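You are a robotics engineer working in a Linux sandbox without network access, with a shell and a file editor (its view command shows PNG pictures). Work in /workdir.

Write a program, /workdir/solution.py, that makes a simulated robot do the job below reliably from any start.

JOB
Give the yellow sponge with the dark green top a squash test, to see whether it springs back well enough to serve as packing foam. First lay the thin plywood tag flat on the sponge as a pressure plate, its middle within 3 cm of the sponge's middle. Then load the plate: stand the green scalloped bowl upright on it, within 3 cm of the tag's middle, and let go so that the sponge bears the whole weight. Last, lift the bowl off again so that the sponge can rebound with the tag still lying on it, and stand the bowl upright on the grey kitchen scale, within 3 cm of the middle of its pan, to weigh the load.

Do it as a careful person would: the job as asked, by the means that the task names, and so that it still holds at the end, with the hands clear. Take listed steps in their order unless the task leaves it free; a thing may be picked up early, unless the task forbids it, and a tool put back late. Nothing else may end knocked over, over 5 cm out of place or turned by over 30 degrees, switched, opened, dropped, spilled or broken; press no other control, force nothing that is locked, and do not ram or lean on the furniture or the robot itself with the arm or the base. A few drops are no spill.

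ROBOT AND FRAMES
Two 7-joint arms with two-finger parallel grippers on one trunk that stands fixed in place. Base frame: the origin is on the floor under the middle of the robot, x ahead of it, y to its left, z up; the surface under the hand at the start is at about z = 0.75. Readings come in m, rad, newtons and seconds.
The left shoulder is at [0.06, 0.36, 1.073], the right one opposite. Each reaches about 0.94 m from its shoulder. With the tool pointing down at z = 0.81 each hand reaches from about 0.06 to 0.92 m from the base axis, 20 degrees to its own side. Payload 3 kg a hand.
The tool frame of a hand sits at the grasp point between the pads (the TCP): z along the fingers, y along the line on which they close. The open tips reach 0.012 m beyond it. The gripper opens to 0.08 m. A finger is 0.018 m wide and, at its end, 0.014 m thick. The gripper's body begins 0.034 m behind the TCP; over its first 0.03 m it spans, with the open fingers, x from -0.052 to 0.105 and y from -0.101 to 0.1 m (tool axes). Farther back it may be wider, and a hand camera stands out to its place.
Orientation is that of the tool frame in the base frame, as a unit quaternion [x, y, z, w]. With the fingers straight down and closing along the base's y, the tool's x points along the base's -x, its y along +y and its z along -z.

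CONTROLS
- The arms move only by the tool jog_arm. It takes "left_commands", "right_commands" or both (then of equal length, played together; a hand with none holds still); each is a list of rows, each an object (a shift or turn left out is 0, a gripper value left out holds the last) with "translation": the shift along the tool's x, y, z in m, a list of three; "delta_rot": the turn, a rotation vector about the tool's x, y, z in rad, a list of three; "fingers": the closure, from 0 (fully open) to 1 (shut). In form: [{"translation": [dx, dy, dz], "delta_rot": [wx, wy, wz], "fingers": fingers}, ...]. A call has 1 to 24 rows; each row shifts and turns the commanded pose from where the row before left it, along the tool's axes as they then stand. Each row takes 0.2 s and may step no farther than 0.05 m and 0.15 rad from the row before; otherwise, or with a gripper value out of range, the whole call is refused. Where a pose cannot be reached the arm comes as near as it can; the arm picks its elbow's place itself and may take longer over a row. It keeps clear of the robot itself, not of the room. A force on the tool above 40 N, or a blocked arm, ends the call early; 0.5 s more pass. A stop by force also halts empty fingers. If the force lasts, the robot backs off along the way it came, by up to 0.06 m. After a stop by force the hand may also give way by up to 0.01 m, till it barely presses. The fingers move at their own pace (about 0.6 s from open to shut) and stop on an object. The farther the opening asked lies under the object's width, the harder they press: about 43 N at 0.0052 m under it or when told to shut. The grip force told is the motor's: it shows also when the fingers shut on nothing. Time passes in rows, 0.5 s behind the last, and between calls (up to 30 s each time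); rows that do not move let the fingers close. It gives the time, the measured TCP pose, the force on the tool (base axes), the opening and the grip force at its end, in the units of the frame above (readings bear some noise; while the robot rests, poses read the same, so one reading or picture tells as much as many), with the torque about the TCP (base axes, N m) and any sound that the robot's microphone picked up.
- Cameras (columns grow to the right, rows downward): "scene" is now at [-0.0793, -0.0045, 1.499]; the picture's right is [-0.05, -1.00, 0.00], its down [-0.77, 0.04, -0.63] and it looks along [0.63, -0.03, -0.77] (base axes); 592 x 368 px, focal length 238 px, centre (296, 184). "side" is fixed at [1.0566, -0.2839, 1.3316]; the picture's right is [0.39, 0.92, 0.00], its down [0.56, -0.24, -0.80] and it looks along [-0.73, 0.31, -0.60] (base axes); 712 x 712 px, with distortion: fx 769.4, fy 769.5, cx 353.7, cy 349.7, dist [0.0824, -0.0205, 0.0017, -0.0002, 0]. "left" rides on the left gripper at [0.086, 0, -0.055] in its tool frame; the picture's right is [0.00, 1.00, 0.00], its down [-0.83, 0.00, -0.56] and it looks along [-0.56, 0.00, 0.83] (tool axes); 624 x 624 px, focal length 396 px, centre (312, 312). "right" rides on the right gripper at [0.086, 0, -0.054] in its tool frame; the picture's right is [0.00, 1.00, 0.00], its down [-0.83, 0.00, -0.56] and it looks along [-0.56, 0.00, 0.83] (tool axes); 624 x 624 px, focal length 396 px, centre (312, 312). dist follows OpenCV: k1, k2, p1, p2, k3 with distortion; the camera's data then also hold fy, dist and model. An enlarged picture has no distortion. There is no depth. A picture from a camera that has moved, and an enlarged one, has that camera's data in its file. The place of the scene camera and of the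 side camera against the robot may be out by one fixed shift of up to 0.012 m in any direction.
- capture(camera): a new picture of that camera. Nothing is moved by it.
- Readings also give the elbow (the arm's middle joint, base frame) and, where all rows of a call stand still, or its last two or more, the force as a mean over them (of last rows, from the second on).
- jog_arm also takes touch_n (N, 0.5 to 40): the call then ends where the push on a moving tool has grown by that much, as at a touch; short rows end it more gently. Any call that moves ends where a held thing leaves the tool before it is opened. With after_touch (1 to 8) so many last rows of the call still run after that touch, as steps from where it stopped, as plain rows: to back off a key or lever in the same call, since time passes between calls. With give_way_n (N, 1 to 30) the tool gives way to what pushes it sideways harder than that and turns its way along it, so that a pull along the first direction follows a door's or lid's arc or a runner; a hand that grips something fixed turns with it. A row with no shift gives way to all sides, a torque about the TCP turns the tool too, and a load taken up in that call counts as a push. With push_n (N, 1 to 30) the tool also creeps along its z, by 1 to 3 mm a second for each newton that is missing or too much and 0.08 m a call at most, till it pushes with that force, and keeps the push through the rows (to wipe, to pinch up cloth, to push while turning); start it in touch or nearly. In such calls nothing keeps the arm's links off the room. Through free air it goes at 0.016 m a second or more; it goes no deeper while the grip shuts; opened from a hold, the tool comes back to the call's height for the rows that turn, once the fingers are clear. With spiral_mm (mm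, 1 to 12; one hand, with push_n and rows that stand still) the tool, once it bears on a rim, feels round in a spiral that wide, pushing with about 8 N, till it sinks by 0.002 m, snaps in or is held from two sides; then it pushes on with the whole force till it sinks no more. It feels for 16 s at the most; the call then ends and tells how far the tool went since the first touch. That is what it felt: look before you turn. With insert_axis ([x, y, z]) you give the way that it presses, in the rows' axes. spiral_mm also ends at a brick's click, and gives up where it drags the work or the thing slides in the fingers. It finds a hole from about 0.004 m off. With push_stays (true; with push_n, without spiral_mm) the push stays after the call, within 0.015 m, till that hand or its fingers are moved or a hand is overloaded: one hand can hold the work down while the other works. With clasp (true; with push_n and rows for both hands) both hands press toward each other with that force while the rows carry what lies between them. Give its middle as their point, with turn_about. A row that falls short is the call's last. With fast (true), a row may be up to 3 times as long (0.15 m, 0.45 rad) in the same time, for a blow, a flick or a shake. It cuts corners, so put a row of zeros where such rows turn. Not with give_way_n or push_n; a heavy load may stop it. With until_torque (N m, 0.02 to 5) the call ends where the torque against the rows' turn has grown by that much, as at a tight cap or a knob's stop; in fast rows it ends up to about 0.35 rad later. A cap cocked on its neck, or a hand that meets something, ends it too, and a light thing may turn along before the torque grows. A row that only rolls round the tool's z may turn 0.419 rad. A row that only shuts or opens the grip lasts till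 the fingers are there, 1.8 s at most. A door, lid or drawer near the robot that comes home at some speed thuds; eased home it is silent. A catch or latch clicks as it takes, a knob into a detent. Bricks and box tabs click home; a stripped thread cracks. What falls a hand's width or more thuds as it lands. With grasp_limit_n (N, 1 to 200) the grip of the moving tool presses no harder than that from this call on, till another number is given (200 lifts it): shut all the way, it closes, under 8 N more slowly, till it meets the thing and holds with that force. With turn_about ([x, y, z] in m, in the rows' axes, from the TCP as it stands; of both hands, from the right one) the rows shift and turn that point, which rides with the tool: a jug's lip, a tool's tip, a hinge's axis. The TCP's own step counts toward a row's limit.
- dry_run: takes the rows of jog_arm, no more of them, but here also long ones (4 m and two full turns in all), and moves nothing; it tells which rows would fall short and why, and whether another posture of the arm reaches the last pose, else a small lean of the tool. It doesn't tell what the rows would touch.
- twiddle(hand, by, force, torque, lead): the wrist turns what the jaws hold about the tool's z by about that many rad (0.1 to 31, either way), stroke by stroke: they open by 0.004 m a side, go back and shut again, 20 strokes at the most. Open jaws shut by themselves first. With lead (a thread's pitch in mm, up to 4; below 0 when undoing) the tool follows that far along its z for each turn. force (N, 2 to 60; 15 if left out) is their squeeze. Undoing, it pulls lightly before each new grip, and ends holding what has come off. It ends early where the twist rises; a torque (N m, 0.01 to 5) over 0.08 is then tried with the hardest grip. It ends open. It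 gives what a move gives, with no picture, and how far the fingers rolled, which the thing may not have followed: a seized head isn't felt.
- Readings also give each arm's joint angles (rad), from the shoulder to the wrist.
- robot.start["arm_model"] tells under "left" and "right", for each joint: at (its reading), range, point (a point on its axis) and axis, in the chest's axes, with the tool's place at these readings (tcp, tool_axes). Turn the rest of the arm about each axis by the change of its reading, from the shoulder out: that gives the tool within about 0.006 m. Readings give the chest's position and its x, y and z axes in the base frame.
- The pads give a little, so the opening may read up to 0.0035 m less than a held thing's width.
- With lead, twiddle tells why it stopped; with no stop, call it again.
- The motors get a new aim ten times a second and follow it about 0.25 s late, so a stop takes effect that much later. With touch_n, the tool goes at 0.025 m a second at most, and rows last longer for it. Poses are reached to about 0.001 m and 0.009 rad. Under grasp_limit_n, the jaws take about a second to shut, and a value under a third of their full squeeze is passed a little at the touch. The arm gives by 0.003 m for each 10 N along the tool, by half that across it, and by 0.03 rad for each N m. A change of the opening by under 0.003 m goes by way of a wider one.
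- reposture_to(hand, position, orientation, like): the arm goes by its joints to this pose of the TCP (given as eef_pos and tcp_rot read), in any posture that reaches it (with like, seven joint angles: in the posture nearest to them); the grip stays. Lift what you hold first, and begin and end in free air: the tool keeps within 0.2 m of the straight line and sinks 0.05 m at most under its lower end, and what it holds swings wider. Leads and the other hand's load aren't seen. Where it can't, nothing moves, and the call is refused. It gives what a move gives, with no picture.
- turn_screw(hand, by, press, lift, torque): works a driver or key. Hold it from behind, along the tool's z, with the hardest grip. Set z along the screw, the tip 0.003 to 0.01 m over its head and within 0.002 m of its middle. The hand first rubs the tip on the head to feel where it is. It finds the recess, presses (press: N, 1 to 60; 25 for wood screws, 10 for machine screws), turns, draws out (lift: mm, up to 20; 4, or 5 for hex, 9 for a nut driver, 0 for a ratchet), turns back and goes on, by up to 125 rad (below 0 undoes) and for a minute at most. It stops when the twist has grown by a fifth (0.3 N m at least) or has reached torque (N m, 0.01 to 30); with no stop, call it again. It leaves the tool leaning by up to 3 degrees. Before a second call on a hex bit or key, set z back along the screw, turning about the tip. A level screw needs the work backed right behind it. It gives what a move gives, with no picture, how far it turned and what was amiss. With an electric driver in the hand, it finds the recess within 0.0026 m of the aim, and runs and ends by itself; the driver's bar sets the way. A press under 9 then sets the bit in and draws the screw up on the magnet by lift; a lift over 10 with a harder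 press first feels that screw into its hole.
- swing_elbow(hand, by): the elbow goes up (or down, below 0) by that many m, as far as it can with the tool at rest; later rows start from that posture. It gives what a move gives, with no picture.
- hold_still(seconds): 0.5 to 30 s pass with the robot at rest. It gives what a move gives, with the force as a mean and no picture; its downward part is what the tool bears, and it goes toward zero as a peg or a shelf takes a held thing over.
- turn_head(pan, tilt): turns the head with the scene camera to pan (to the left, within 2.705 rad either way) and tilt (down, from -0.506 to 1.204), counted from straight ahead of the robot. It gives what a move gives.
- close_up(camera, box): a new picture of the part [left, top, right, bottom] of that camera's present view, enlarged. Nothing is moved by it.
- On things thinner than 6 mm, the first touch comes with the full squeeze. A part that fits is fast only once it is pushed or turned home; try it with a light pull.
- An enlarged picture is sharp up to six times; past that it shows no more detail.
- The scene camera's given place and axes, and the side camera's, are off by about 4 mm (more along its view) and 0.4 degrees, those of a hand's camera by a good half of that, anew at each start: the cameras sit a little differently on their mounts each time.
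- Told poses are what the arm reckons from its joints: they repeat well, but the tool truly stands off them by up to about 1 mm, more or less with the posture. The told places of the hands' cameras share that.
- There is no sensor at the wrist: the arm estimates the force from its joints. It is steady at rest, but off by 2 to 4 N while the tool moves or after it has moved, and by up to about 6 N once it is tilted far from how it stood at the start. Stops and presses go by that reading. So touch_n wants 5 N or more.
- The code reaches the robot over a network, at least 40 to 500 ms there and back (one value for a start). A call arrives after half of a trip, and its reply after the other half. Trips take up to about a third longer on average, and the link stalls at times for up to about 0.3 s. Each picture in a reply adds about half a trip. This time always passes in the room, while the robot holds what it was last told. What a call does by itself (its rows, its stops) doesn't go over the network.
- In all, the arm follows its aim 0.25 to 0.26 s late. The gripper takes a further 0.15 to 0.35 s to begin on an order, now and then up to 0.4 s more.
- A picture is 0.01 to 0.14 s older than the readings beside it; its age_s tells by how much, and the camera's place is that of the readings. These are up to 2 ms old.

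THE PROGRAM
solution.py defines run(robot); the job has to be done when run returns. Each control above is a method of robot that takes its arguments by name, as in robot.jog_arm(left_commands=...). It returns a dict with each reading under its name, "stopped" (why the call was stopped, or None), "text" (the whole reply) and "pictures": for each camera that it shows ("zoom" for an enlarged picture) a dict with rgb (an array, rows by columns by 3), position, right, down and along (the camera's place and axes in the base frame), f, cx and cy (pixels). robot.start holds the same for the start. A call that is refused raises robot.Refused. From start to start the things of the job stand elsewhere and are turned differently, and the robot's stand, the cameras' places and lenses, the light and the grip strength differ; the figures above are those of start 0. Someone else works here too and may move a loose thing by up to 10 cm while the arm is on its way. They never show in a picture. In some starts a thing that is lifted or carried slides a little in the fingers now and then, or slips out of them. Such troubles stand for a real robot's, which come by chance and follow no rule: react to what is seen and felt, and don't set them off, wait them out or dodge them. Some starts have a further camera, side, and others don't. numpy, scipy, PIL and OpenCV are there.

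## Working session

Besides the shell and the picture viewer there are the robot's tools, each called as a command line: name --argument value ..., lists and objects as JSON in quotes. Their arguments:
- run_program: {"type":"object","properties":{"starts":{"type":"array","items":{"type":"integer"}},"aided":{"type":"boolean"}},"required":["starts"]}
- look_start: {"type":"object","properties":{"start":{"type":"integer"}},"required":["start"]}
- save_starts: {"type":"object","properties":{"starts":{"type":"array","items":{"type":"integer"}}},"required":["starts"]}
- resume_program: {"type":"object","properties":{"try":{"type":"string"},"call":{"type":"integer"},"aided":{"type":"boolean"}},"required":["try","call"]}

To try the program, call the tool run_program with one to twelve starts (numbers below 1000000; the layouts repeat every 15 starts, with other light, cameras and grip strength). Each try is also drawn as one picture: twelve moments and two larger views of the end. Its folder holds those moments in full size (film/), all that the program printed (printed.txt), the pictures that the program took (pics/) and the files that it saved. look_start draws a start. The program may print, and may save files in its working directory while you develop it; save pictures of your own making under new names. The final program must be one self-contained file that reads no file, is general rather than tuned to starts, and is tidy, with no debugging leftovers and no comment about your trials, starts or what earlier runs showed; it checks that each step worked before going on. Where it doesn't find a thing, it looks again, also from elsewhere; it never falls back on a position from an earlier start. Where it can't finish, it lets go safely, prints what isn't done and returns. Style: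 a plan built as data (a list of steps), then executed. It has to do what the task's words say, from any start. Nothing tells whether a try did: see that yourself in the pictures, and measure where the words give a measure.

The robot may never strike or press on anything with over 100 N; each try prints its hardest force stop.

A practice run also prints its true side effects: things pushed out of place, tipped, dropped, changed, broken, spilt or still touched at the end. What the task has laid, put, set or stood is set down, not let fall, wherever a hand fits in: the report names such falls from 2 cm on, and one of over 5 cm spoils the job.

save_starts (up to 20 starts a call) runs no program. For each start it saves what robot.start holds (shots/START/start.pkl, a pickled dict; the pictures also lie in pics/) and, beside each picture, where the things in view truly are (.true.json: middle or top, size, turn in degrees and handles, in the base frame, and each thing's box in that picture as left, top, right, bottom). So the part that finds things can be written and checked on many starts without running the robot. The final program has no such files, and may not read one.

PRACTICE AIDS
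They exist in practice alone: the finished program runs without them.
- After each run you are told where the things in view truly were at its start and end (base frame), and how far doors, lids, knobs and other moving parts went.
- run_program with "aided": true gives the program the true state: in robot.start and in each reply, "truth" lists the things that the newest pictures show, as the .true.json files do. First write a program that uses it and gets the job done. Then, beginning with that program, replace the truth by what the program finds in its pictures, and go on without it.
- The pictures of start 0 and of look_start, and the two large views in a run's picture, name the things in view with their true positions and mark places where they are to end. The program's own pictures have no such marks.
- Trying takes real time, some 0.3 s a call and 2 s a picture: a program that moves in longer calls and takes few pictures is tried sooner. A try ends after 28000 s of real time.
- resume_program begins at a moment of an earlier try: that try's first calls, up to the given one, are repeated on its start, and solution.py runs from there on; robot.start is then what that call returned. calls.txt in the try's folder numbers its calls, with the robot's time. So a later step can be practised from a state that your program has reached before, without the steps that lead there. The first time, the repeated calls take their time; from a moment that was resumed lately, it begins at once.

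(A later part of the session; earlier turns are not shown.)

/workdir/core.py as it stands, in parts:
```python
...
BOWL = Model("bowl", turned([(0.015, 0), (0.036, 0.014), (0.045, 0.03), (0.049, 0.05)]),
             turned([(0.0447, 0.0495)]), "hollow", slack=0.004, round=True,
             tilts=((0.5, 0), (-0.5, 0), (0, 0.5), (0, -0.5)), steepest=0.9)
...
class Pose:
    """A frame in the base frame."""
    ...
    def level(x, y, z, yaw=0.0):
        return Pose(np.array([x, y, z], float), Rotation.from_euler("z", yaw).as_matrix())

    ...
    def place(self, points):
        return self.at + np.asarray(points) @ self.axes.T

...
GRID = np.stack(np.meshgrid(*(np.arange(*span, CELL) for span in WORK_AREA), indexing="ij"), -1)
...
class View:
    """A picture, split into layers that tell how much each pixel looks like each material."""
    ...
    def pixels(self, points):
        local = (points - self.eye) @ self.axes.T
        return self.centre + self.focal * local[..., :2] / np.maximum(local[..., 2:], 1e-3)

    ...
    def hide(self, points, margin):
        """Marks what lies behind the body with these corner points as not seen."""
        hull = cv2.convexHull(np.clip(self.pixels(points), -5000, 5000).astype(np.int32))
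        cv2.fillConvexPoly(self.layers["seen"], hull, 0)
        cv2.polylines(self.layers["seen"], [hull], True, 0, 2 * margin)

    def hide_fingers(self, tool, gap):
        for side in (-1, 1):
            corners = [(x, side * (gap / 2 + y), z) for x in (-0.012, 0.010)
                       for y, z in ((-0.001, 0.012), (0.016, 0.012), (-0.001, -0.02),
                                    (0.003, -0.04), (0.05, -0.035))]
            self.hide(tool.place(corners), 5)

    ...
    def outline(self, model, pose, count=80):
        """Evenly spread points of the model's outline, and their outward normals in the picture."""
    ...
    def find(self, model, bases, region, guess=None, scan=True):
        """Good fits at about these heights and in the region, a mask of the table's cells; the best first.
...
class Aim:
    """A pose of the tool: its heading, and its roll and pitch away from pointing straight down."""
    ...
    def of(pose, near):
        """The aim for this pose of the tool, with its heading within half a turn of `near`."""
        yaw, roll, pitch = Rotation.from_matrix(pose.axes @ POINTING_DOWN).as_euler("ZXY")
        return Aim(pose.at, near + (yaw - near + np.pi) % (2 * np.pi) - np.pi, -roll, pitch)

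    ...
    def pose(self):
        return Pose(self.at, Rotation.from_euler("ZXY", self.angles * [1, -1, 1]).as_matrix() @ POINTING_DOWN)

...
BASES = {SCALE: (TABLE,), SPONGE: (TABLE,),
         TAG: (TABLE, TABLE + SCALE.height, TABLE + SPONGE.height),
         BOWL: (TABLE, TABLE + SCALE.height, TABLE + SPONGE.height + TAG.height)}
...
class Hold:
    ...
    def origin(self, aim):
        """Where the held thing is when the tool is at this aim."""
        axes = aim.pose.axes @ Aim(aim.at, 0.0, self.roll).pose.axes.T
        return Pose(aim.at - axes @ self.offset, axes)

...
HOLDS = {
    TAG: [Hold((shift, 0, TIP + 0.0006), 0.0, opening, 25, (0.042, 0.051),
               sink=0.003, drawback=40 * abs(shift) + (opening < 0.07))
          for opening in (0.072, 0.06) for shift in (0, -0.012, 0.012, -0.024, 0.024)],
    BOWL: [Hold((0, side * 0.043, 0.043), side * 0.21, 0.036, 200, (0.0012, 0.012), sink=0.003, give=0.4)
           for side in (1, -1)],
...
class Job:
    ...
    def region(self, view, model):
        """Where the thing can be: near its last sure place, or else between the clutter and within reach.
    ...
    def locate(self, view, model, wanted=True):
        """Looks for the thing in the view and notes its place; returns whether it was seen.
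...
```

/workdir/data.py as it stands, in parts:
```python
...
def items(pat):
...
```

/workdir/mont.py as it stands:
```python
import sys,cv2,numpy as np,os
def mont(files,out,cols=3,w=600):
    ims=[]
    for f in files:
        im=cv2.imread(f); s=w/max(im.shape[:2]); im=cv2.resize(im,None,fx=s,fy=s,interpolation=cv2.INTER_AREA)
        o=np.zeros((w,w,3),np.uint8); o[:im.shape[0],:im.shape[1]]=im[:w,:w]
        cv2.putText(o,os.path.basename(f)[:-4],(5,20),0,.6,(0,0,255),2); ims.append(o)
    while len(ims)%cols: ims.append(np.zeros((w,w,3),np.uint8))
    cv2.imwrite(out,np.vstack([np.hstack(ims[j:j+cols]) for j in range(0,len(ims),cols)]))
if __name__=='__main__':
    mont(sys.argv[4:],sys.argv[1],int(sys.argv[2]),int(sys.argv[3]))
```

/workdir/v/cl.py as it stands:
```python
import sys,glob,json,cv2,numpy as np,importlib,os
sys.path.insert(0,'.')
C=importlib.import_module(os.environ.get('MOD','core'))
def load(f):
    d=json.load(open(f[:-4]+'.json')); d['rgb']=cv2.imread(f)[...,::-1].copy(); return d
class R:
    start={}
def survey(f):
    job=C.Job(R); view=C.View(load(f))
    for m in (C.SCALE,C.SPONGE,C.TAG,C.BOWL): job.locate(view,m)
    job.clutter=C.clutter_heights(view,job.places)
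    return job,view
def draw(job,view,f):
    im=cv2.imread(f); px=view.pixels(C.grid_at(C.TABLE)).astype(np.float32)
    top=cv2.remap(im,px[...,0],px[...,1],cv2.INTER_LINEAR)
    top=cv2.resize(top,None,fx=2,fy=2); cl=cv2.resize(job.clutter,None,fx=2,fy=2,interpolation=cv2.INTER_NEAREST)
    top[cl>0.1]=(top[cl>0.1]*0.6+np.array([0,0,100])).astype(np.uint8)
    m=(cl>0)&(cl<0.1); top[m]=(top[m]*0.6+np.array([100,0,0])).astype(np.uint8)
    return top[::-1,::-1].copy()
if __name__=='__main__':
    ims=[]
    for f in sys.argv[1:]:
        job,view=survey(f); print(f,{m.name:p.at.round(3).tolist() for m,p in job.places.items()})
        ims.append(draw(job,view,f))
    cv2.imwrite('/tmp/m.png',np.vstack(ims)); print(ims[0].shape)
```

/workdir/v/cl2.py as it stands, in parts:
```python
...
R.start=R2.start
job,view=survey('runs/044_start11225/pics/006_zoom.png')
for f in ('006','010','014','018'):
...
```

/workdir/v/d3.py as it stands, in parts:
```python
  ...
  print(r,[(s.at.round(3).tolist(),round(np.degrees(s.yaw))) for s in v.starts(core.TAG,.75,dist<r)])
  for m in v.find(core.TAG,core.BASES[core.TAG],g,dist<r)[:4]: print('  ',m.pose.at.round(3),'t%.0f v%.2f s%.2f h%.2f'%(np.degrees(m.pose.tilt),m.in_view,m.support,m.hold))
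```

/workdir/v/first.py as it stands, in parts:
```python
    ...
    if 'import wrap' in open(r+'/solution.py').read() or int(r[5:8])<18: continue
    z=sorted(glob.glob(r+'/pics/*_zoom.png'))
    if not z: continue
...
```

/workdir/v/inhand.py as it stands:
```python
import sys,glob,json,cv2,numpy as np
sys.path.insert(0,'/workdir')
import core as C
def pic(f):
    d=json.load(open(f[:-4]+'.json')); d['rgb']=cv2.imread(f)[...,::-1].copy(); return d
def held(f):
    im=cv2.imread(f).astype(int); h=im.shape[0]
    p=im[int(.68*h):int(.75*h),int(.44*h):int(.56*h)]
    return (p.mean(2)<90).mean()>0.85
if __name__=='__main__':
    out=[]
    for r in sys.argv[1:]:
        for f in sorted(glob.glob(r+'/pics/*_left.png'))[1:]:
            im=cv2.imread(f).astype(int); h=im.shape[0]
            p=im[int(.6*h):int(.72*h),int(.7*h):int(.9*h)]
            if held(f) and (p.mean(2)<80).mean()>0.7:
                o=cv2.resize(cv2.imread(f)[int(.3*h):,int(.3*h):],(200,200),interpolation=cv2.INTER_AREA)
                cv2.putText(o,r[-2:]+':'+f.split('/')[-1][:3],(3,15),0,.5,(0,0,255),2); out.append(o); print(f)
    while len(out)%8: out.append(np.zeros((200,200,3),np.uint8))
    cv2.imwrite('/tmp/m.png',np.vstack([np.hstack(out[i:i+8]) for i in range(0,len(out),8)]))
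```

View /workdir/runs/051_start11652/film.png

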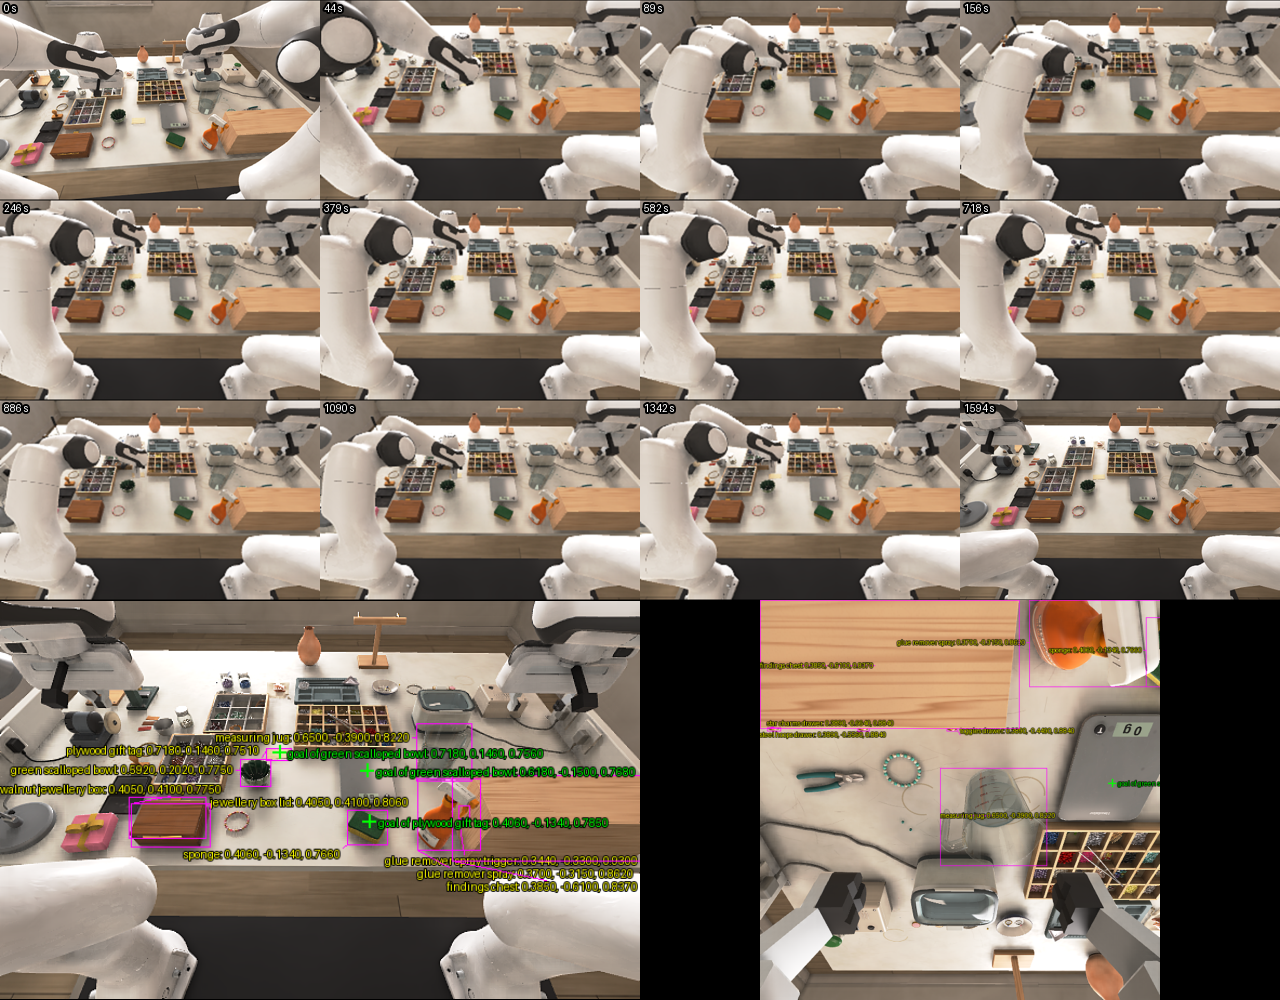

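```bash
cd /workdir; cat > v/rp.py <<'E'
import sys,glob,json,cv2,numpy as np
sys.path.insert(0,'.'); sys.path.insert(0,'v')
from cl import *
d=sys.argv[1]; n=int(sys.argv[2])
fs=sorted(glob.glob(d+'/pics/*_left.png')+glob.glob(d+'/pics/*_zoom.png'),key=lambda f:int(os.path.basename(f).split('_')[0]))
fs=[f for f in fs if not os.path.basename(f).startswith('000')]
job,view=survey(fs[0]); print({m.name:(p.at.round(3).tolist(),round(np.degrees(p.yaw))) for m,p in job.places.items()})
cv2.imwrite('/tmp/cl.png',cv2.resize(draw(job,view,fs[0]),None,fx=2,fy=2))
for f in fs[1:n]:
    v=C.View(load(f)); out=[]
    for m in (C.SCALE,C.TAG,C.BOWL):
        ms=v.find(m,C.BASES[m],np.ones(C.GRID.shape[:2],bool),job.places.get(m),m is C.TAG)
        if ms: out.append(f"{m.name} {ms[0].pose.at.round(3)} y{np.degrees(ms[0].pose.yaw):.0f} t{ms[0].pose.tilt:.2f} v{ms[0].in_view:.2f} s{ms[0].support:.2f}")
    print(os.path.basename(f),v.eye.round(3),out)
E
python v/rp.py runs/051_start11652 34
```

```text
{'scale': ([0.6, -0.148, 0.75], 0), 'sponge': ([0.406, -0.132, 0.75], 59), 'tag': ([0.581, 0.079, 0.75], 90), 'bowl': ([0.601, 0.202, 0.75], -5)}
010_left.png [0.582 0.14  0.947] ['scale [ 0.606 -0.144  0.753] y-0 t0.00 v0.93 s0.86', 'tag [0.581 0.077 0.748] y91 t0.03 v1.00 s1.00']
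014_left.png [0.54  0.003 0.875] ['tag [0.575 0.08  0.75 ] y91 t0.02 v1.00 s1.00', 'bowl [0.592 0.206 0.748] y-3 t0.05 v0.88 s0.70']
026_left.png [0.501 0.163 0.946] ['scale [ 0.606 -0.148  0.752] y-2 t0.00 v1.00 s0.71']
028_left.png [0.5   0.163 0.887] []
032_left.png [0.576 0.121 0.948] ['scale [ 0.605 -0.15   0.751] y0 t0.00 v0.24 s0.74']
035_left.png [0.426 0.12  0.947] ['scale [ 0.603 -0.145  0.753] y-2 t0.00 v0.81 s0.86', 'tag [0.637 0.137 0.767] y94 t0.14 v0.78 s0.90', 'bowl [0.6   0.203 0.747] y-7 t0.04 v0.42 s0.88']
039_left.png [0.616 0.224 0.979] ['scale [ 0.605 -0.139  0.756] y0 t0.00 v0.96 s0.86', 'tag [0.657 0.129 0.748] y97 t0.02 v0.85 s1.00', 'bowl [0.6   0.199 0.751] y-8 t0.02 v0.80 s0.94']
042_left.png [0.616 0.225 0.919] ['scale [ 0.607 -0.148  0.752] y-0 t0.00 v1.00 s0.78', 'tag [0.658 0.128 0.749] y97 t0.01 v0.81 s0.98', 'bowl [0.6   0.199 0.752] y-8 t0.02 v0.76 s0.89']
045_left.png [0.544 0.177 0.978] ['scale [ 0.605 -0.144  0.752] y0 t0.00 v0.36 s0.97', 'tag [0.657 0.132 0.747] y95 t0.08 v0.82 s0.95', 'bowl [0.597 0.201 0.752] y-8 t0.02 v1.00 s0.82']
048_left.png [0.616 0.224 1.095] ['scale [ 0.607 -0.145  0.754] y0 t0.00 v1.00 s0.90', 'tag [0.658 0.129 0.747] y96 t0.02 v0.89 s1.00', 'bowl [0.598 0.202 0.752] y-9 t0.07 v0.96 s0.95']
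053_zoom.png [-0.08  -0.     1.498] ['scale [ 0.605 -0.149  0.746] y-0 t0.00 v1.00 s0.99', 'tag [0.655 0.133 0.751] y94 t0.10 v0.81 s0.89', 'bowl [0.599 0.202 0.75 ] y-6 t0.03 v1.00 s1.00']
057_left.png [0.652 0.221 0.947] ['tag [0.657 0.129 0.75 ] y96 t0.02 v0.91 s0.97', 'bowl [0.599 0.196 0.749] y-7 t0.06 v0.71 s0.88']
060_left.png [0.649 0.214 0.873] ['tag [0.657 0.128 0.749] y96 t0.01 v0.88 s0.99', 'bowl [0.603 0.2   0.751] y-7 t0.07 v0.36 s0.86']
070_left.png [0.718 0.254 0.948] ['tag [0.721 0.167 0.75 ] y96 t0.02 v1.00 s1.00', 'bowl [0.602 0.199 0.752] y-7 t0.05 v0.42 s0.91']
074_left.png [0.801 0.133 0.874] ['tag [0.716 0.164 0.75 ] y96 t0.02 v1.00 s1.00']
085_left.png [0.692 0.227 0.947] ['tag [0.702 0.155 0.75 ] y96 t0.01 v1.00 s1.00', 'bowl [0.6   0.198 0.747] y-6 t0.05 v0.46 s0.92']
088_left.png [0.694 0.24  0.875] ['tag [0.702 0.154 0.75 ] y96 t0.00 v1.00 s1.00', 'bowl [0.599 0.203 0.75 ] y-5 t0.08 v0.23 s0.94']
098_left.png [0.715 0.264 0.947] ['tag [0.725 0.154 0.75 ] y96 t0.02 v1.00 s1.00', 'bowl [0.603 0.198 0.75 ] y-7 t0.07 v0.47 s0.89']
101_left.png [0.716 0.24  0.875] ['tag [0.725 0.153 0.75 ] y96 t0.00 v1.00 s1.00']
110_left.png [0.741 0.251 0.947] ['tag [0.749 0.153 0.751] y96 t0.02 v1.00 s1.00']
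114_left.png [0.741 0.238 0.875] ['tag [0.749 0.153 0.75 ] y96 t0.00 v1.00 s1.00']
125_left.png [0.718 0.263 0.947] ['tag [0.732 0.164 0.75 ] y96 t0.02 v1.00 s1.00', 'bowl [0.602 0.199 0.753] y-6 t0.03 v0.46 s0.92']
129_left.png [0.724 0.249 0.875] ['tag [0.731 0.164 0.75 ] y96 t0.00 v1.00 s1.00']
139_left.png [0.744 0.248 0.947] ['scale [ 0.608 -0.139  0.755] y-0 t0.00 v0.74 s0.76', 'tag [0.753 0.152 0.75 ] y96 t0.02 v1.00 s1.00']
142_left.png [0.745 0.237 0.874] ['tag [0.753 0.151 0.75 ] y96 t0.00 v1.00 s1.00']
152_left.png [0.722 0.262 0.947] ['tag [0.734 0.164 0.75 ] y96 t0.02 v1.00 s1.00', 'bowl [0.602 0.2   0.751] y-7 t0.05 v0.44 s0.91']
156_left.png [0.726 0.249 0.874] ['tag [0.734 0.163 0.75 ] y96 t0.00 v1.00 s1.00']
165_left.png [0.746 0.248 0.948] ['scale [ 0.608 -0.136  0.757] y0 t0.00 v0.72 s0.71', 'tag [0.754 0.152 0.751] y96 t0.02 v1.00 s1.00']
168_left.png [0.747 0.238 0.875] ['tag [0.754 0.152 0.75 ] y96 t0.00 v1.00 s1.00']
178_left.png [0.719 0.261 0.946] ['tag [0.731 0.152 0.75 ] y96 t0.02 v1.00 s1.00', 'bowl [0.602 0.2   0.752] y-7 t0.04 v0.44 s0.91']
181_left.png [0.723 0.238 0.875] ['tag [0.731 0.152 0.75 ] y96 t0.00 v1.00 s1.00']
192_left.png [0.722 0.262 0.947] ['scale [ 0.608 -0.143  0.754] y0 t0.00 v0.89 s0.70', 'tag [0.732 0.173 0.75 ] y96 t0.02 v1.00 s1.00', 'bowl [0.6   0.199 0.751] y-8 t0.03 v0.41 s0.88']
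196_left.png [0.724 0.259 0.874] ['tag [0.732 0.173 0.75 ] y96 t0.00 v1.00 s1.00']
```

View /tmp/cl.png

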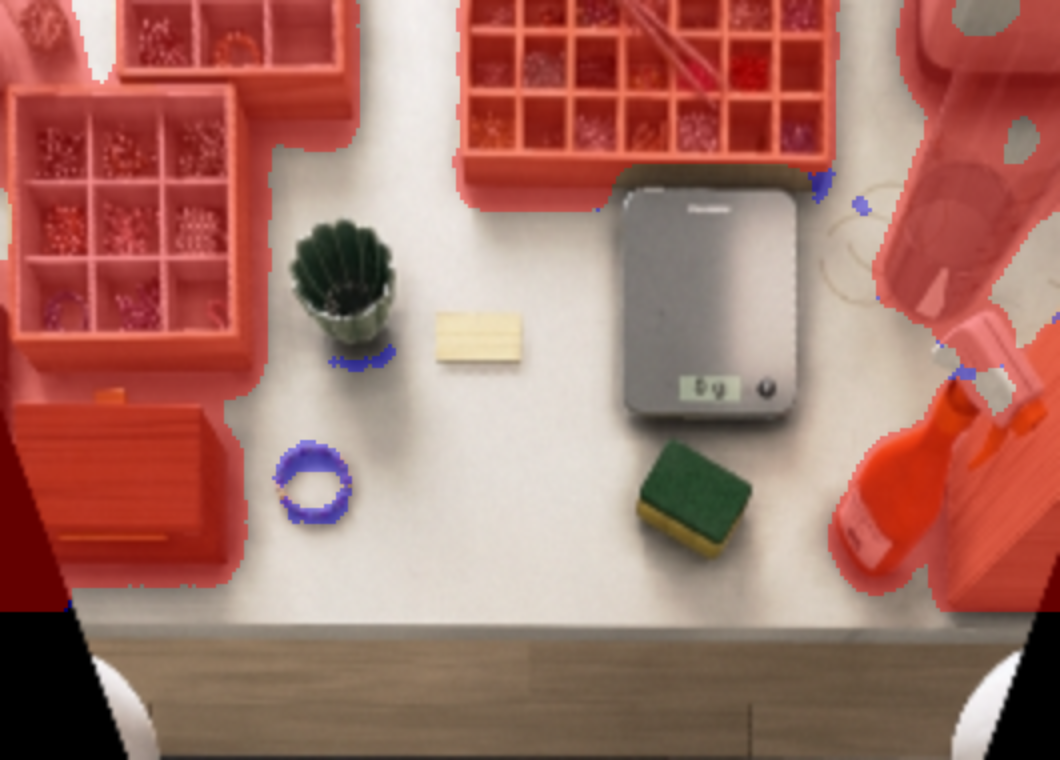

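```bash
cd /workdir; cat runs/051_start12018/printed.txt; echo; python v/rp.py runs/051_start12018 34; cd runs/051_start12018/pics; python ../../../mont.py /tmp/m.png 4 460 $(ls *_zoom.png *_left.png | grep -v ^000 | sort -n | tail -12)
```

```text
done: find the four things
done: lay the tag on the sponge
done: stand the bowl on the tag
done: let the sponge bear the bowl
done: stand the bowl on the scale
done: see that the tag still lies on the sponge
done: take the hands clear

{'scale': ([0.614, -0.156, 0.75], 0), 'sponge': ([0.354, -0.193, 0.75], 33), 'tag': ([0.415, 0.049, 0.75], 90), 'bowl': ([0.597, 0.1, 0.75], -6)}
010_left.png [0.414 0.146 0.947] ['tag [0.405 0.05  0.746] y90 t0.01 v1.00 s1.00']
013_left.png [0.406 0.15  0.867] ['tag [0.405 0.049 0.747] y90 t0.00 v1.00 s1.00']
024_left.png [ 0.373 -0.096  0.902] ['tag [ 0.323 -0.317  0.784] y168 t0.04 v1.00 s0.74']
031_left.png [ 0.364 -0.09   0.97 ] ['tag [ 0.343 -0.186  0.78 ] y79 t0.01 v1.00 s1.00']
034_left.png [0.57  0.214 0.974] ['scale [ 0.632 -0.164  0.742] y-0 t0.00 v0.99 s0.71', 'tag [ 0.341 -0.19   0.778] y80 t0.02 v0.94 s1.00', 'bowl [0.584 0.103 0.748] y-7 t0.03 v1.00 s0.95']
038_left.png [0.571 0.208 0.895] ['scale [ 0.618 -0.165  0.744] y-4 t0.00 v0.61 s0.76', 'bowl [0.583 0.1   0.746] y-6 t0.01 v1.00 s0.95']
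046_left.png [ 0.342 -0.078  0.923] ['tag [ 0.343 -0.186  0.779] y79 t0.00 v0.64 s0.92']
053_left.png [ 0.316 -0.071  0.998] []
056_left.png [ 0.316 -0.071  0.998] []
059_left.png [ 0.315 -0.072  1.008] []
063_left.png [ 0.329 -0.08   0.931] []
070_left.png [ 0.643 -0.049  0.905] []
078_left.png [ 0.619 -0.029  1.   ] ['scale [ 0.6   -0.152  0.743] y-0 t0.00 v0.96 s0.81', 'tag [ 0.326 -0.194  0.767] y82 t0.07 v0.85 s1.00']
081_left.png [ 0.372 -0.078  0.98 ] ['tag [ 0.343 -0.186  0.78 ] y79 t0.01 v1.00 s1.00']
```

View /tmp/m.png

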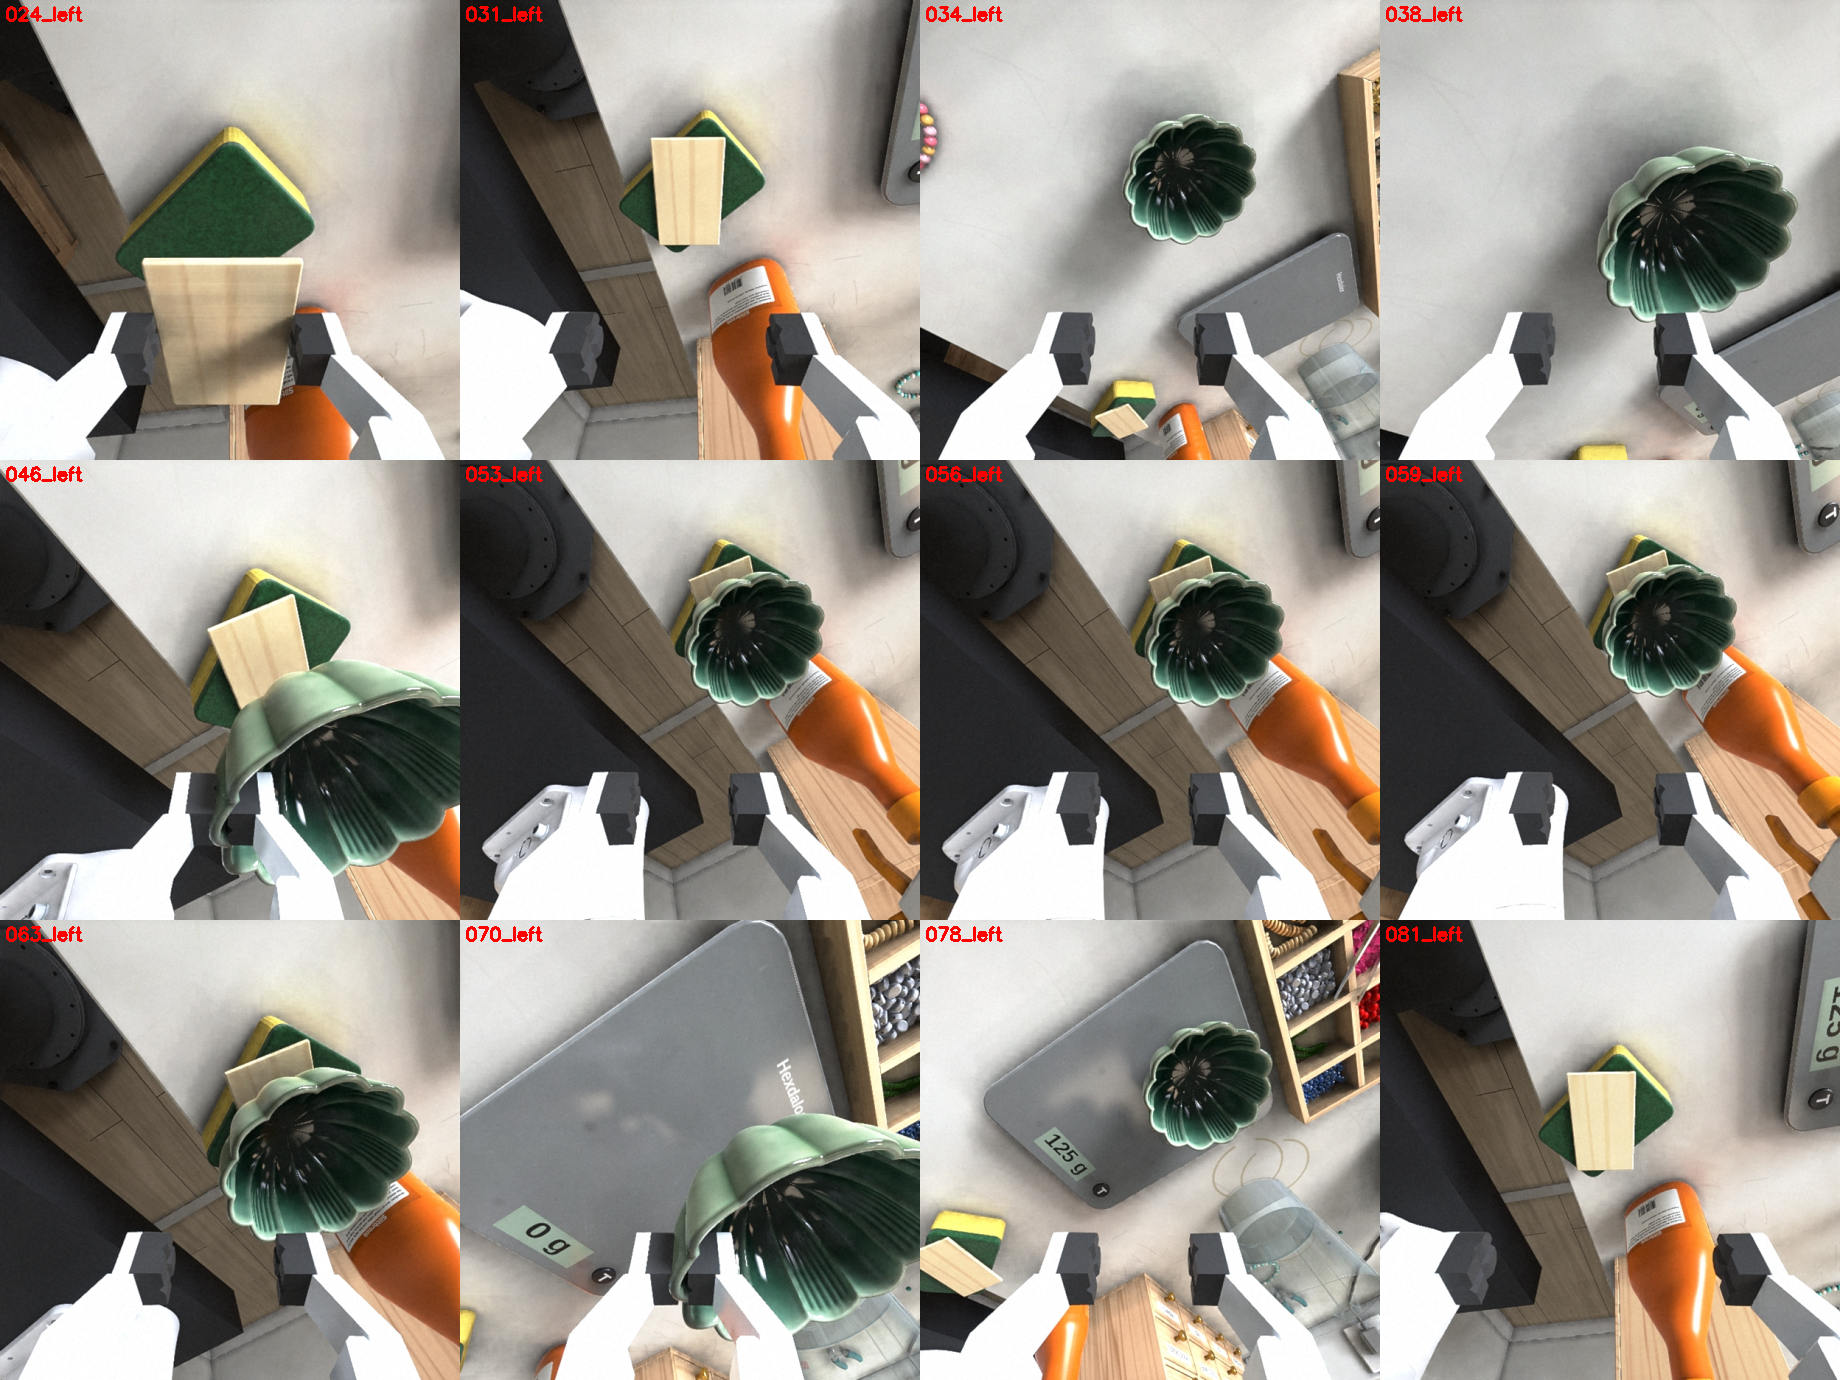

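```bash
cd /workdir; ls shots | tr '\n' ' '; echo; python - <<'E'
import json,glob
for s in range(15):
    f=glob.glob(f'shots/{s}/pics/*scene.true.json') or glob.glob(f'shots/{s}/*scene.true.json')
    d=json.load(open(f[0]))
    items=d if isinstance(d,list) else d.get('things',d)
    print(s,[ {k:v for k,v in t.items() if k!='box'} for t in items if 'scale' in t['name'].lower()])
E
ls runs | wc -l; du -sh runs; ls runs | sed 's/_.*//' | uniq -c | tr '\n' ' '; nproc; cat v/mid.py
```

```text
0 1 10 11 12 13 14 15 16 17 18 19 2 3 4 5 6 7 8 9 
0 [{'name': 'kitchen scale pan', 'top': [0.618, -0.15, 0.768], 'size': [0.146, 0.14], 'yaw': -90.0}, {'name': 'kitchen scale tare button', 'centre': [0.514, -0.205, 0.769], 'handles': [[0.514, -0.205, 0.771]], 'moves': 'slides', 'axis': [0.0, 0.0, -1.0], 'now': -0.0, 'shut_open': [0.0, 0.002]}, {'name': 'kitchen scale', 'centre': [0.6, -0.15, 0.759], 'size': [0.17, 0.22, 0.018], 'yaw': -90.0, 'tilt': 0, 'foot_top_z': [0.75, 0.768]}]
1 [{'name': 'kitchen scale pan', 'top': [0.568, -0.1, 0.768], 'size': [0.146, 0.14], 'yaw': -90.0}, {'name': 'kitchen scale', 'centre': [0.55, -0.1, 0.759], 'size': [0.17, 0.22, 0.018], 'yaw': -90.0, 'tilt': 0, 'foot_top_z': [0.75, 0.768]}, {'name': 'kitchen scale tare button', 'centre': [0.464, -0.155, 0.769], 'handles': [[0.464, -0.155, 0.771]], 'moves': 'slides', 'axis': [0.0, 0.0, -1.0], 'now': -0.0, 'shut_open': [0.0, 0.002]}]
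2 [{'name': 'kitchen scale pan', 'top': [0.618, -0.1, 0.768], 'size': [0.146, 0.14], 'yaw': -90.0}, {'name': 'kitchen scale tare button', 'centre': [0.514, -0.155, 0.769], 'handles': [[0.514, -0.155, 0.771]], 'moves': 'slides', 'axis': [0.0, 0.0, -1.0], 'now': -0.0, 'shut_open': [0.0, 0.002]}, {'name': 'kitchen scale', 'centre': [0.6, -0.1, 0.759], 'size': [0.17, 0.22, 0.018], 'yaw': -90.0, 'tilt': 0, 'foot_top_z': [0.75, 0.768]}]
3 [{'name': 'kitchen scale pan', 'top': [0.618, -0.15, 0.768], 'size': [0.146, 0.14], 'yaw': -90.0}]
4 [{'name': 'kitchen scale pan', 'top': [0.568, -0.15, 0.768], 'size': [0.146, 0.14], 'yaw': -90.0}, {'name': 'kitchen scale', 'centre': [0.55, -0.15, 0.759], 'size': [0.17, 0.22, 0.018], 'yaw': -90.0, 'tilt': 0, 'foot_top_z': [0.75, 0.768]}, {'name': 'kitchen scale tare button', 'centre': [0.464, -0.205, 0.769], 'handles': [[0.464, -0.205, 0.771]], 'moves': 'slides', 'axis': [0.0, 0.0, -1.0], 'now': -0.0, 'shut_open': [0.0, 0.002]}]
5 [{'name': 'kitchen scale pan', 'top': [0.618, -0.1, 0.768], 'size': [0.146, 0.14], 'yaw': -90.0}, {'name': 'kitchen scale', 'centre': [0.6, -0.1, 0.759], 'size': [0.17, 0.22, 0.018], 'yaw': -90.0, 'tilt': 0, 'foot_top_z': [0.75, 0.768]}, {'name': 'kitchen scale tare button', 'centre': [0.514, -0.155, 0.769], 'handles': [[0.514, -0.155, 0.771]], 'moves': 'slides', 'axis': [0.0, 0.0, -1.0], 'now': -0.0, 'shut_open': [0.0, 0.002]}]
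6 [{'name': 'kitchen scale pan', 'top': [0.568, -0.2, 0.768], 'size': [0.146, 0.14], 'yaw': -90.0}, {'name': 'kitchen scale', 'centre': [0.55, -0.2, 0.759], 'size': [0.17, 0.22, 0.018], 'yaw': -90.0, 'tilt': 0, 'foot_top_z': [0.75, 0.768]}, {'name': 'kitchen scale tare button', 'centre': [0.464, -0.255, 0.769], 'handles': [[0.464, -0.255, 0.771]], 'moves': 'slides', 'axis': [0.0, 0.0, -1.0], 'now': -0.0, 'shut_open': [0.0, 0.002]}]
7 [{'name': 'kitchen scale pan', 'top': [0.618, -0.1, 0.768], 'size': [0.146, 0.14], 'yaw': -90.0}, {'name': 'kitchen scale', 'centre': [0.6, -0.1, 0.759], 'size': [0.17, 0.22, 0.018], 'yaw': -90.0, 'tilt': 0, 'foot_top_z': [0.75, 0.768]}, {'name': 'kitchen scale tare button', 'centre': [0.514, -0.155, 0.769], 'handles': [[0.514, -0.155, 0.771]], 'moves': 'slides', 'axis': [0.0, 0.0, -1.0], 'now': -0.0, 'shut_open': [0.0, 0.002]}]
8 [{'name': 'kitchen scale pan', 'top': [0.568, -0.2, 0.768], 'size': [0.146, 0.14], 'yaw': -90.0}, {'name': 'kitchen scale tare button', 'centre': [0.464, -0.255, 0.769], 'handles': [[0.464, -0.255, 0.771]], 'moves': 'slides', 'axis': [0.0, 0.0, -1.0], 'now': -0.0, 'shut_open': [0.0, 0.002]}, {'name': 'kitchen scale', 'centre': [0.55, -0.2, 0.759], 'size': [0.17, 0.22, 0.018], 'yaw': -90.0, 'tilt': 0, 'foot_top_z': [0.75, 0.768]}]
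9 [{'name': 'kitchen scale pan', 'top': [0.618, -0.15, 0.768], 'size': [0.146, 0.14], 'yaw': -90.0}, {'name': 'kitchen scale tare button', 'centre': [0.514, -0.205, 0.769], 'handles': [[0.514, -0.205, 0.771]], 'moves': 'slides', 'axis': [0.0, 0.0, -1.0], 'now': -0.0, 'shut_open': [0.0, 0.002]}, {'name': 'kitchen scale', 'centre': [0.6, -0.15, 0.759], 'size': [0.17, 0.22, 0.018], 'yaw': -90.0, 'tilt': 0, 'foot_top_z': [0.75, 0.768]}]
10 [{'name': 'kitchen scale pan', 'top': [0.668, -0.1, 0.768], 'size': [0.146, 0.14], 'yaw': -90.0}, {'name': 'kitchen scale tare button', 'centre': [0.564, -0.155, 0.769], 'handles': [[0.564, -0.155, 0.771]], 'moves': 'slides', 'axis': [0.0, 0.0, -1.0], 'now': -0.0, 'shut_open': [0.0, 0.002]}, {'name': 'kitchen scale', 'centre': [0.65, -0.1, 0.759], 'size': [0.17, 0.22, 0.018], 'yaw': -90.0, 'tilt': 0, 'foot_top_z': [0.75, 0.768]}]
11 [{'name': 'kitchen scale pan', 'top': [0.618, -0.15, 0.768], 'size': [0.146, 0.14], 'yaw': -90.0}, {'name': 'kitchen scale tare button', 'centre': [0.514, -0.205, 0.769], 'handles': [[0.514, -0.205, 0.771]], 'moves': 'slides', 'axis': [0.0, 0.0, -1.0], 'now': -0.0, 'shut_open': [0.0, 0.002]}, {'name': 'kitchen scale', 'centre': [0.6, -0.15, 0.759], 'size': [0.17, 0.22, 0.018], 'yaw': -90.0, 'tilt': 0, 'foot_top_z': [0.75, 0.768]}]
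12 [{'name': 'kitchen scale pan', 'top': [0.618, -0.15, 0.768], 'size': [0.146, 0.14], 'yaw': -90.0}, {'name': 'kitchen scale', 'centre': [0.6, -0.15, 0.759], 'size': [0.17, 0.22, 0.018], 'yaw': -90.0, 'tilt': 0, 'foot_top_z': [0.75, 0.768]}, {'name': 'kitchen scale tare button', 'centre': [0.514, -0.205, 0.769], 'handles': [[0.514, -0.205, 0.771]], 'moves': 'slides', 'axis': [0.0, 0.0, -1.0], 'now': -0.0, 'shut_open': [0.0, 0.002]}]
13 [{'name': 'kitchen scale pan', 'top': [0.668, -0.1, 0.768], 'size': [0.146, 0.14], 'yaw': -90.0}, {'name': 'kitchen scale', 'centre': [0.65, -0.1, 0.759], 'size': [0.17, 0.22, 0.018], 'yaw': -90.0, 'tilt': 0, 'foot_top_z': [0.75, 0.768]}, {'name': 'kitchen scale tare button', 'centre': [0.564, -0.155, 0.769], 'handles': [[0.564, -0.155, 0.771]], 'moves': 'slides', 'axis': [0.0, 0.0, -1.0], 'now': -0.0, 'shut_open': [0.0, 0.002]}]
14 [{'name': 'kitchen scale pan', 'top': [0.618, -0.15, 0.768], 'size': [0.146, 0.14], 'yaw': -90.0}, {'name': 'kitchen scale', 'centre': [0.6, -0.15, 0.759], 'size': [0.17, 0.22, 0.018], 'yaw': -90.0, 'tilt': 0, 'foot_top_z': [0.75, 0.768]}, {'name': 'kitchen scale tare button', 'centre': [0.514, -0.205, 0.769], 'handles': [[0.514, -0.205, 0.771]], 'moves': 'slides', 'axis': [0.0, 0.0, -1.0], 'now': -0.0, 'shut_open': [0.0, 0.002]}]
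188
7.2G	runs
      1 002       1 003       1 004      12 005      10 006       2 007       3 008       3 009       2 010       6 011       4 012       2 013       2 014       3 015       4 016       6 017       4 018      12 019      12 020       3 021       2 022      12 023       2 024       4 025       6 026       3 027      12 028       1 029       1 030       1 031       1 032       6 033       1 034       1 035       1 036       1 037       1 038       1 039       1 040       1 041       1 042       1 043      12 044       1 045       1 046       1 047       1 048       5 049       1 050      12 051 2
import sys,glob,json,cv2,numpy as np
sys.path.insert(0,'/workdir'); sys.path.insert(0,'/workdir/v')
import core as C
from inhand import pic
out=[]
for r in sys.argv[1:]:
    calls=[l.split() for l in open(r+'/calls.txt')]
    shots=[c for c in calls if c[3] in('capture','close_up')]
    files=[f for f in sorted(glob.glob(r+'/pics/*.png')) if not f.split('/')[-1].startswith('000')]
    assert len(shots)==len(files),(r,len(shots),len(files))
    n=[int(c[0]) for c in calls if c[3]=='hold_still'][-1]
    k=[i for i,c in enumerate(shots) if int(c[0])==n+1][0]
    everywhere=np.ones(C.GRID.shape[:2],bool)
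    v=C.View(pic(files[k])); b=v.find(C.BOWL,(0.785,),everywhere&(np.linalg.norm(C.GRID-v.eye[:2],axis=2)<0.2))[0]
    bowl=v.settle(C.BOWL,b.pose,0.785)
    tag=None
    for f in files[:k][::-1]:
        if not f.endswith('left.png'): continue
        w=C.View(pic(f)); ms=[m for m in w.find(C.TAG,(0.782,),np.linalg.norm(C.GRID-bowl.at[:2],axis=2)<0.06) if m.clear and m.in_view>0.9]
        if ms: tag=w.settle(C.TAG,ms[0].pose,0.782); break
    print(r[5:],'bowl-tag %.1f mm'%(1000*C.apart(bowl.at,tag.at)),'z %.3f tilt %.0f'%(b.pose.at[2],np.degrees(b.pose.tilt)),end=' | ')
    im=cv2.imread(files[k]); h=im.shape[0]
    o=cv2.resize(im[int(.1*h):int(.85*h),int(.2*h):int(.95*h)],(180,180),interpolation=cv2.INTER_AREA)
    cv2.putText(o,r.split('start')[1],(3,15),0,.5,(0,0,255),2); out.append(o)
while len(out)%8: out.append(np.zeros((180,180,3),np.uint8))
cv2.imwrite('/tmp/m.png',np.vstack([np.hstack(out[i:i+8]) for i in range(0,len(out),8)]))
```

```bash
cd /workdir; cat v/inhand.py | head -30; cat > v/sc1.py <<'E'
import sys,glob,json,cv2,numpy as np
sys.path.insert(0,'.'); sys.path.insert(0,'v')
from cl import *
from scipy.spatial.transform import Rotation
CAM=np.array([[0,1,0],[-0.826,0,-0.563],[-0.563,0,0.826]]); OFF=np.array([0.086,0,-0.055])
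def tool_of(v):
    axes=v.axes.T@CAM
    u,_,w=np.linalg.svd(axes); axes=u@w
    return C.Pose(v.eye-axes@OFF,axes)
def show(f,v,poses,out):
    im=cv2.imread(f); im[v.layers['seen']<0.5]//=2
    for pose,col in poses:
        pts,_=v.outline(C.SCALE,pose,200)
        for p in v.pixels(pose.place(pts)): cv2.circle(im,tuple(p.astype(int).tolist()),1,col,-1)
    out.append(im)
if __name__=='__main__':
    d='runs/051_start12018/pics/'
    job,view=survey(d+'006_zoom.png'); ims=[]
    for n,gap,held in (('034',0.036,0),('038',0.036,0),('070',0.004,1),('078',0.032,0)):
        f=d+n+'_left.png'; v=C.View(load(f)); tool=tool_of(v); v.hide_fingers(tool,gap)
        if held:
            aim=C.Aim.of(tool,0); hold=[h for h in C.HOLDS[C.BOWL] if h.roll*aim.roll>0][0]
            v.hide(hold.origin(aim).place(C.BOWL.body*[1.1,1.05,1]-0.002*C.UP),4)
        last=job.places[C.SCALE]
        ms=v.find(C.SCALE,C.BASES[C.SCALE],job.region(v,C.SCALE),last,True)
        for m in ms: print(n,m.pose.at.round(3),round(np.degrees(m.pose.yaw),1),'v%.2f s%.2f h%.2f'%(m.in_view,m.support,m.hold))
        print(n,job.locate(v,C.SCALE,bool(held)),job.places[C.SCALE].at.round(3))
        show(f,v,[(job.places[C.SCALE],(0,0,255)),(C.Pose.level(0.6,-0.15,0.75),(0,255,0))],ims)
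    cv2.imwrite('/tmp/m.png',np.vstack([np.hstack(ims[:2]),np.hstack(ims[2:])]))
E
python v/sc1.py
```

```text
import sys,glob,json,cv2,numpy as np
sys.path.insert(0,'/workdir')
import core as C
def pic(f):
    d=json.load(open(f[:-4]+'.json')); d['rgb']=cv2.imread(f)[...,::-1].copy(); return d
def held(f):
    im=cv2.imread(f).astype(int); h=im.shape[0]
    p=im[int(.68*h):int(.75*h),int(.44*h):int(.56*h)]
    return (p.mean(2)<90).mean()>0.85
if __name__=='__main__':
    out=[]
    for r in sys.argv[1:]:
        for f in sorted(glob.glob(r+'/pics/*_left.png'))[1:]:
            im=cv2.imread(f).astype(int); h=im.shape[0]
            p=im[int(.6*h):int(.72*h),int(.7*h):int(.9*h)]
            if held(f) and (p.mean(2)<80).mean()>0.7:
                o=cv2.resize(cv2.imread(f)[int(.3*h):,int(.3*h):],(200,200),interpolation=cv2.INTER_AREA)
                cv2.putText(o,r[-2:]+':'+f.split('/')[-1][:3],(3,15),0,.5,(0,0,255),2); out.append(o); print(f)
    while len(out)%8: out.append(np.zeros((200,200,3),np.uint8))
    cv2.imwrite('/tmp/m.png',np.vstack([np.hstack(out[i:i+8]) for i in range(0,len(out),8)]))
034 [ 0.63  -0.161  0.743] -0.5 v0.60 s0.83 h0.14
034 True [ 0.628 -0.149  0.75 ]
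038 False [ 0.628 -0.149  0.75 ]
070 [ 0.628 -0.151  0.742] 0.3 v0.50 s0.90 h0.18
070 [ 0.602 -0.152  0.74 ] 0.7 v0.50 s0.90 h0.20
070 [ 0.602 -0.104  0.739] 1.8 v0.31 s0.72 h0.05
070 True [ 0.629 -0.145  0.75 ]
078 [ 0.599 -0.151  0.747] -0.3 v0.97 s0.96 h0.36
078 [ 0.599 -0.151  0.747] -0.3 v0.97 s0.96 h0.36
078 [ 0.599 -0.151  0.747] -0.3 v0.97 s0.96 h0.36
078 [ 0.623 -0.151  0.747] -0.2 v0.89 s0.80 h0.19
078 True [ 0.599 -0.15   0.75 ]
```

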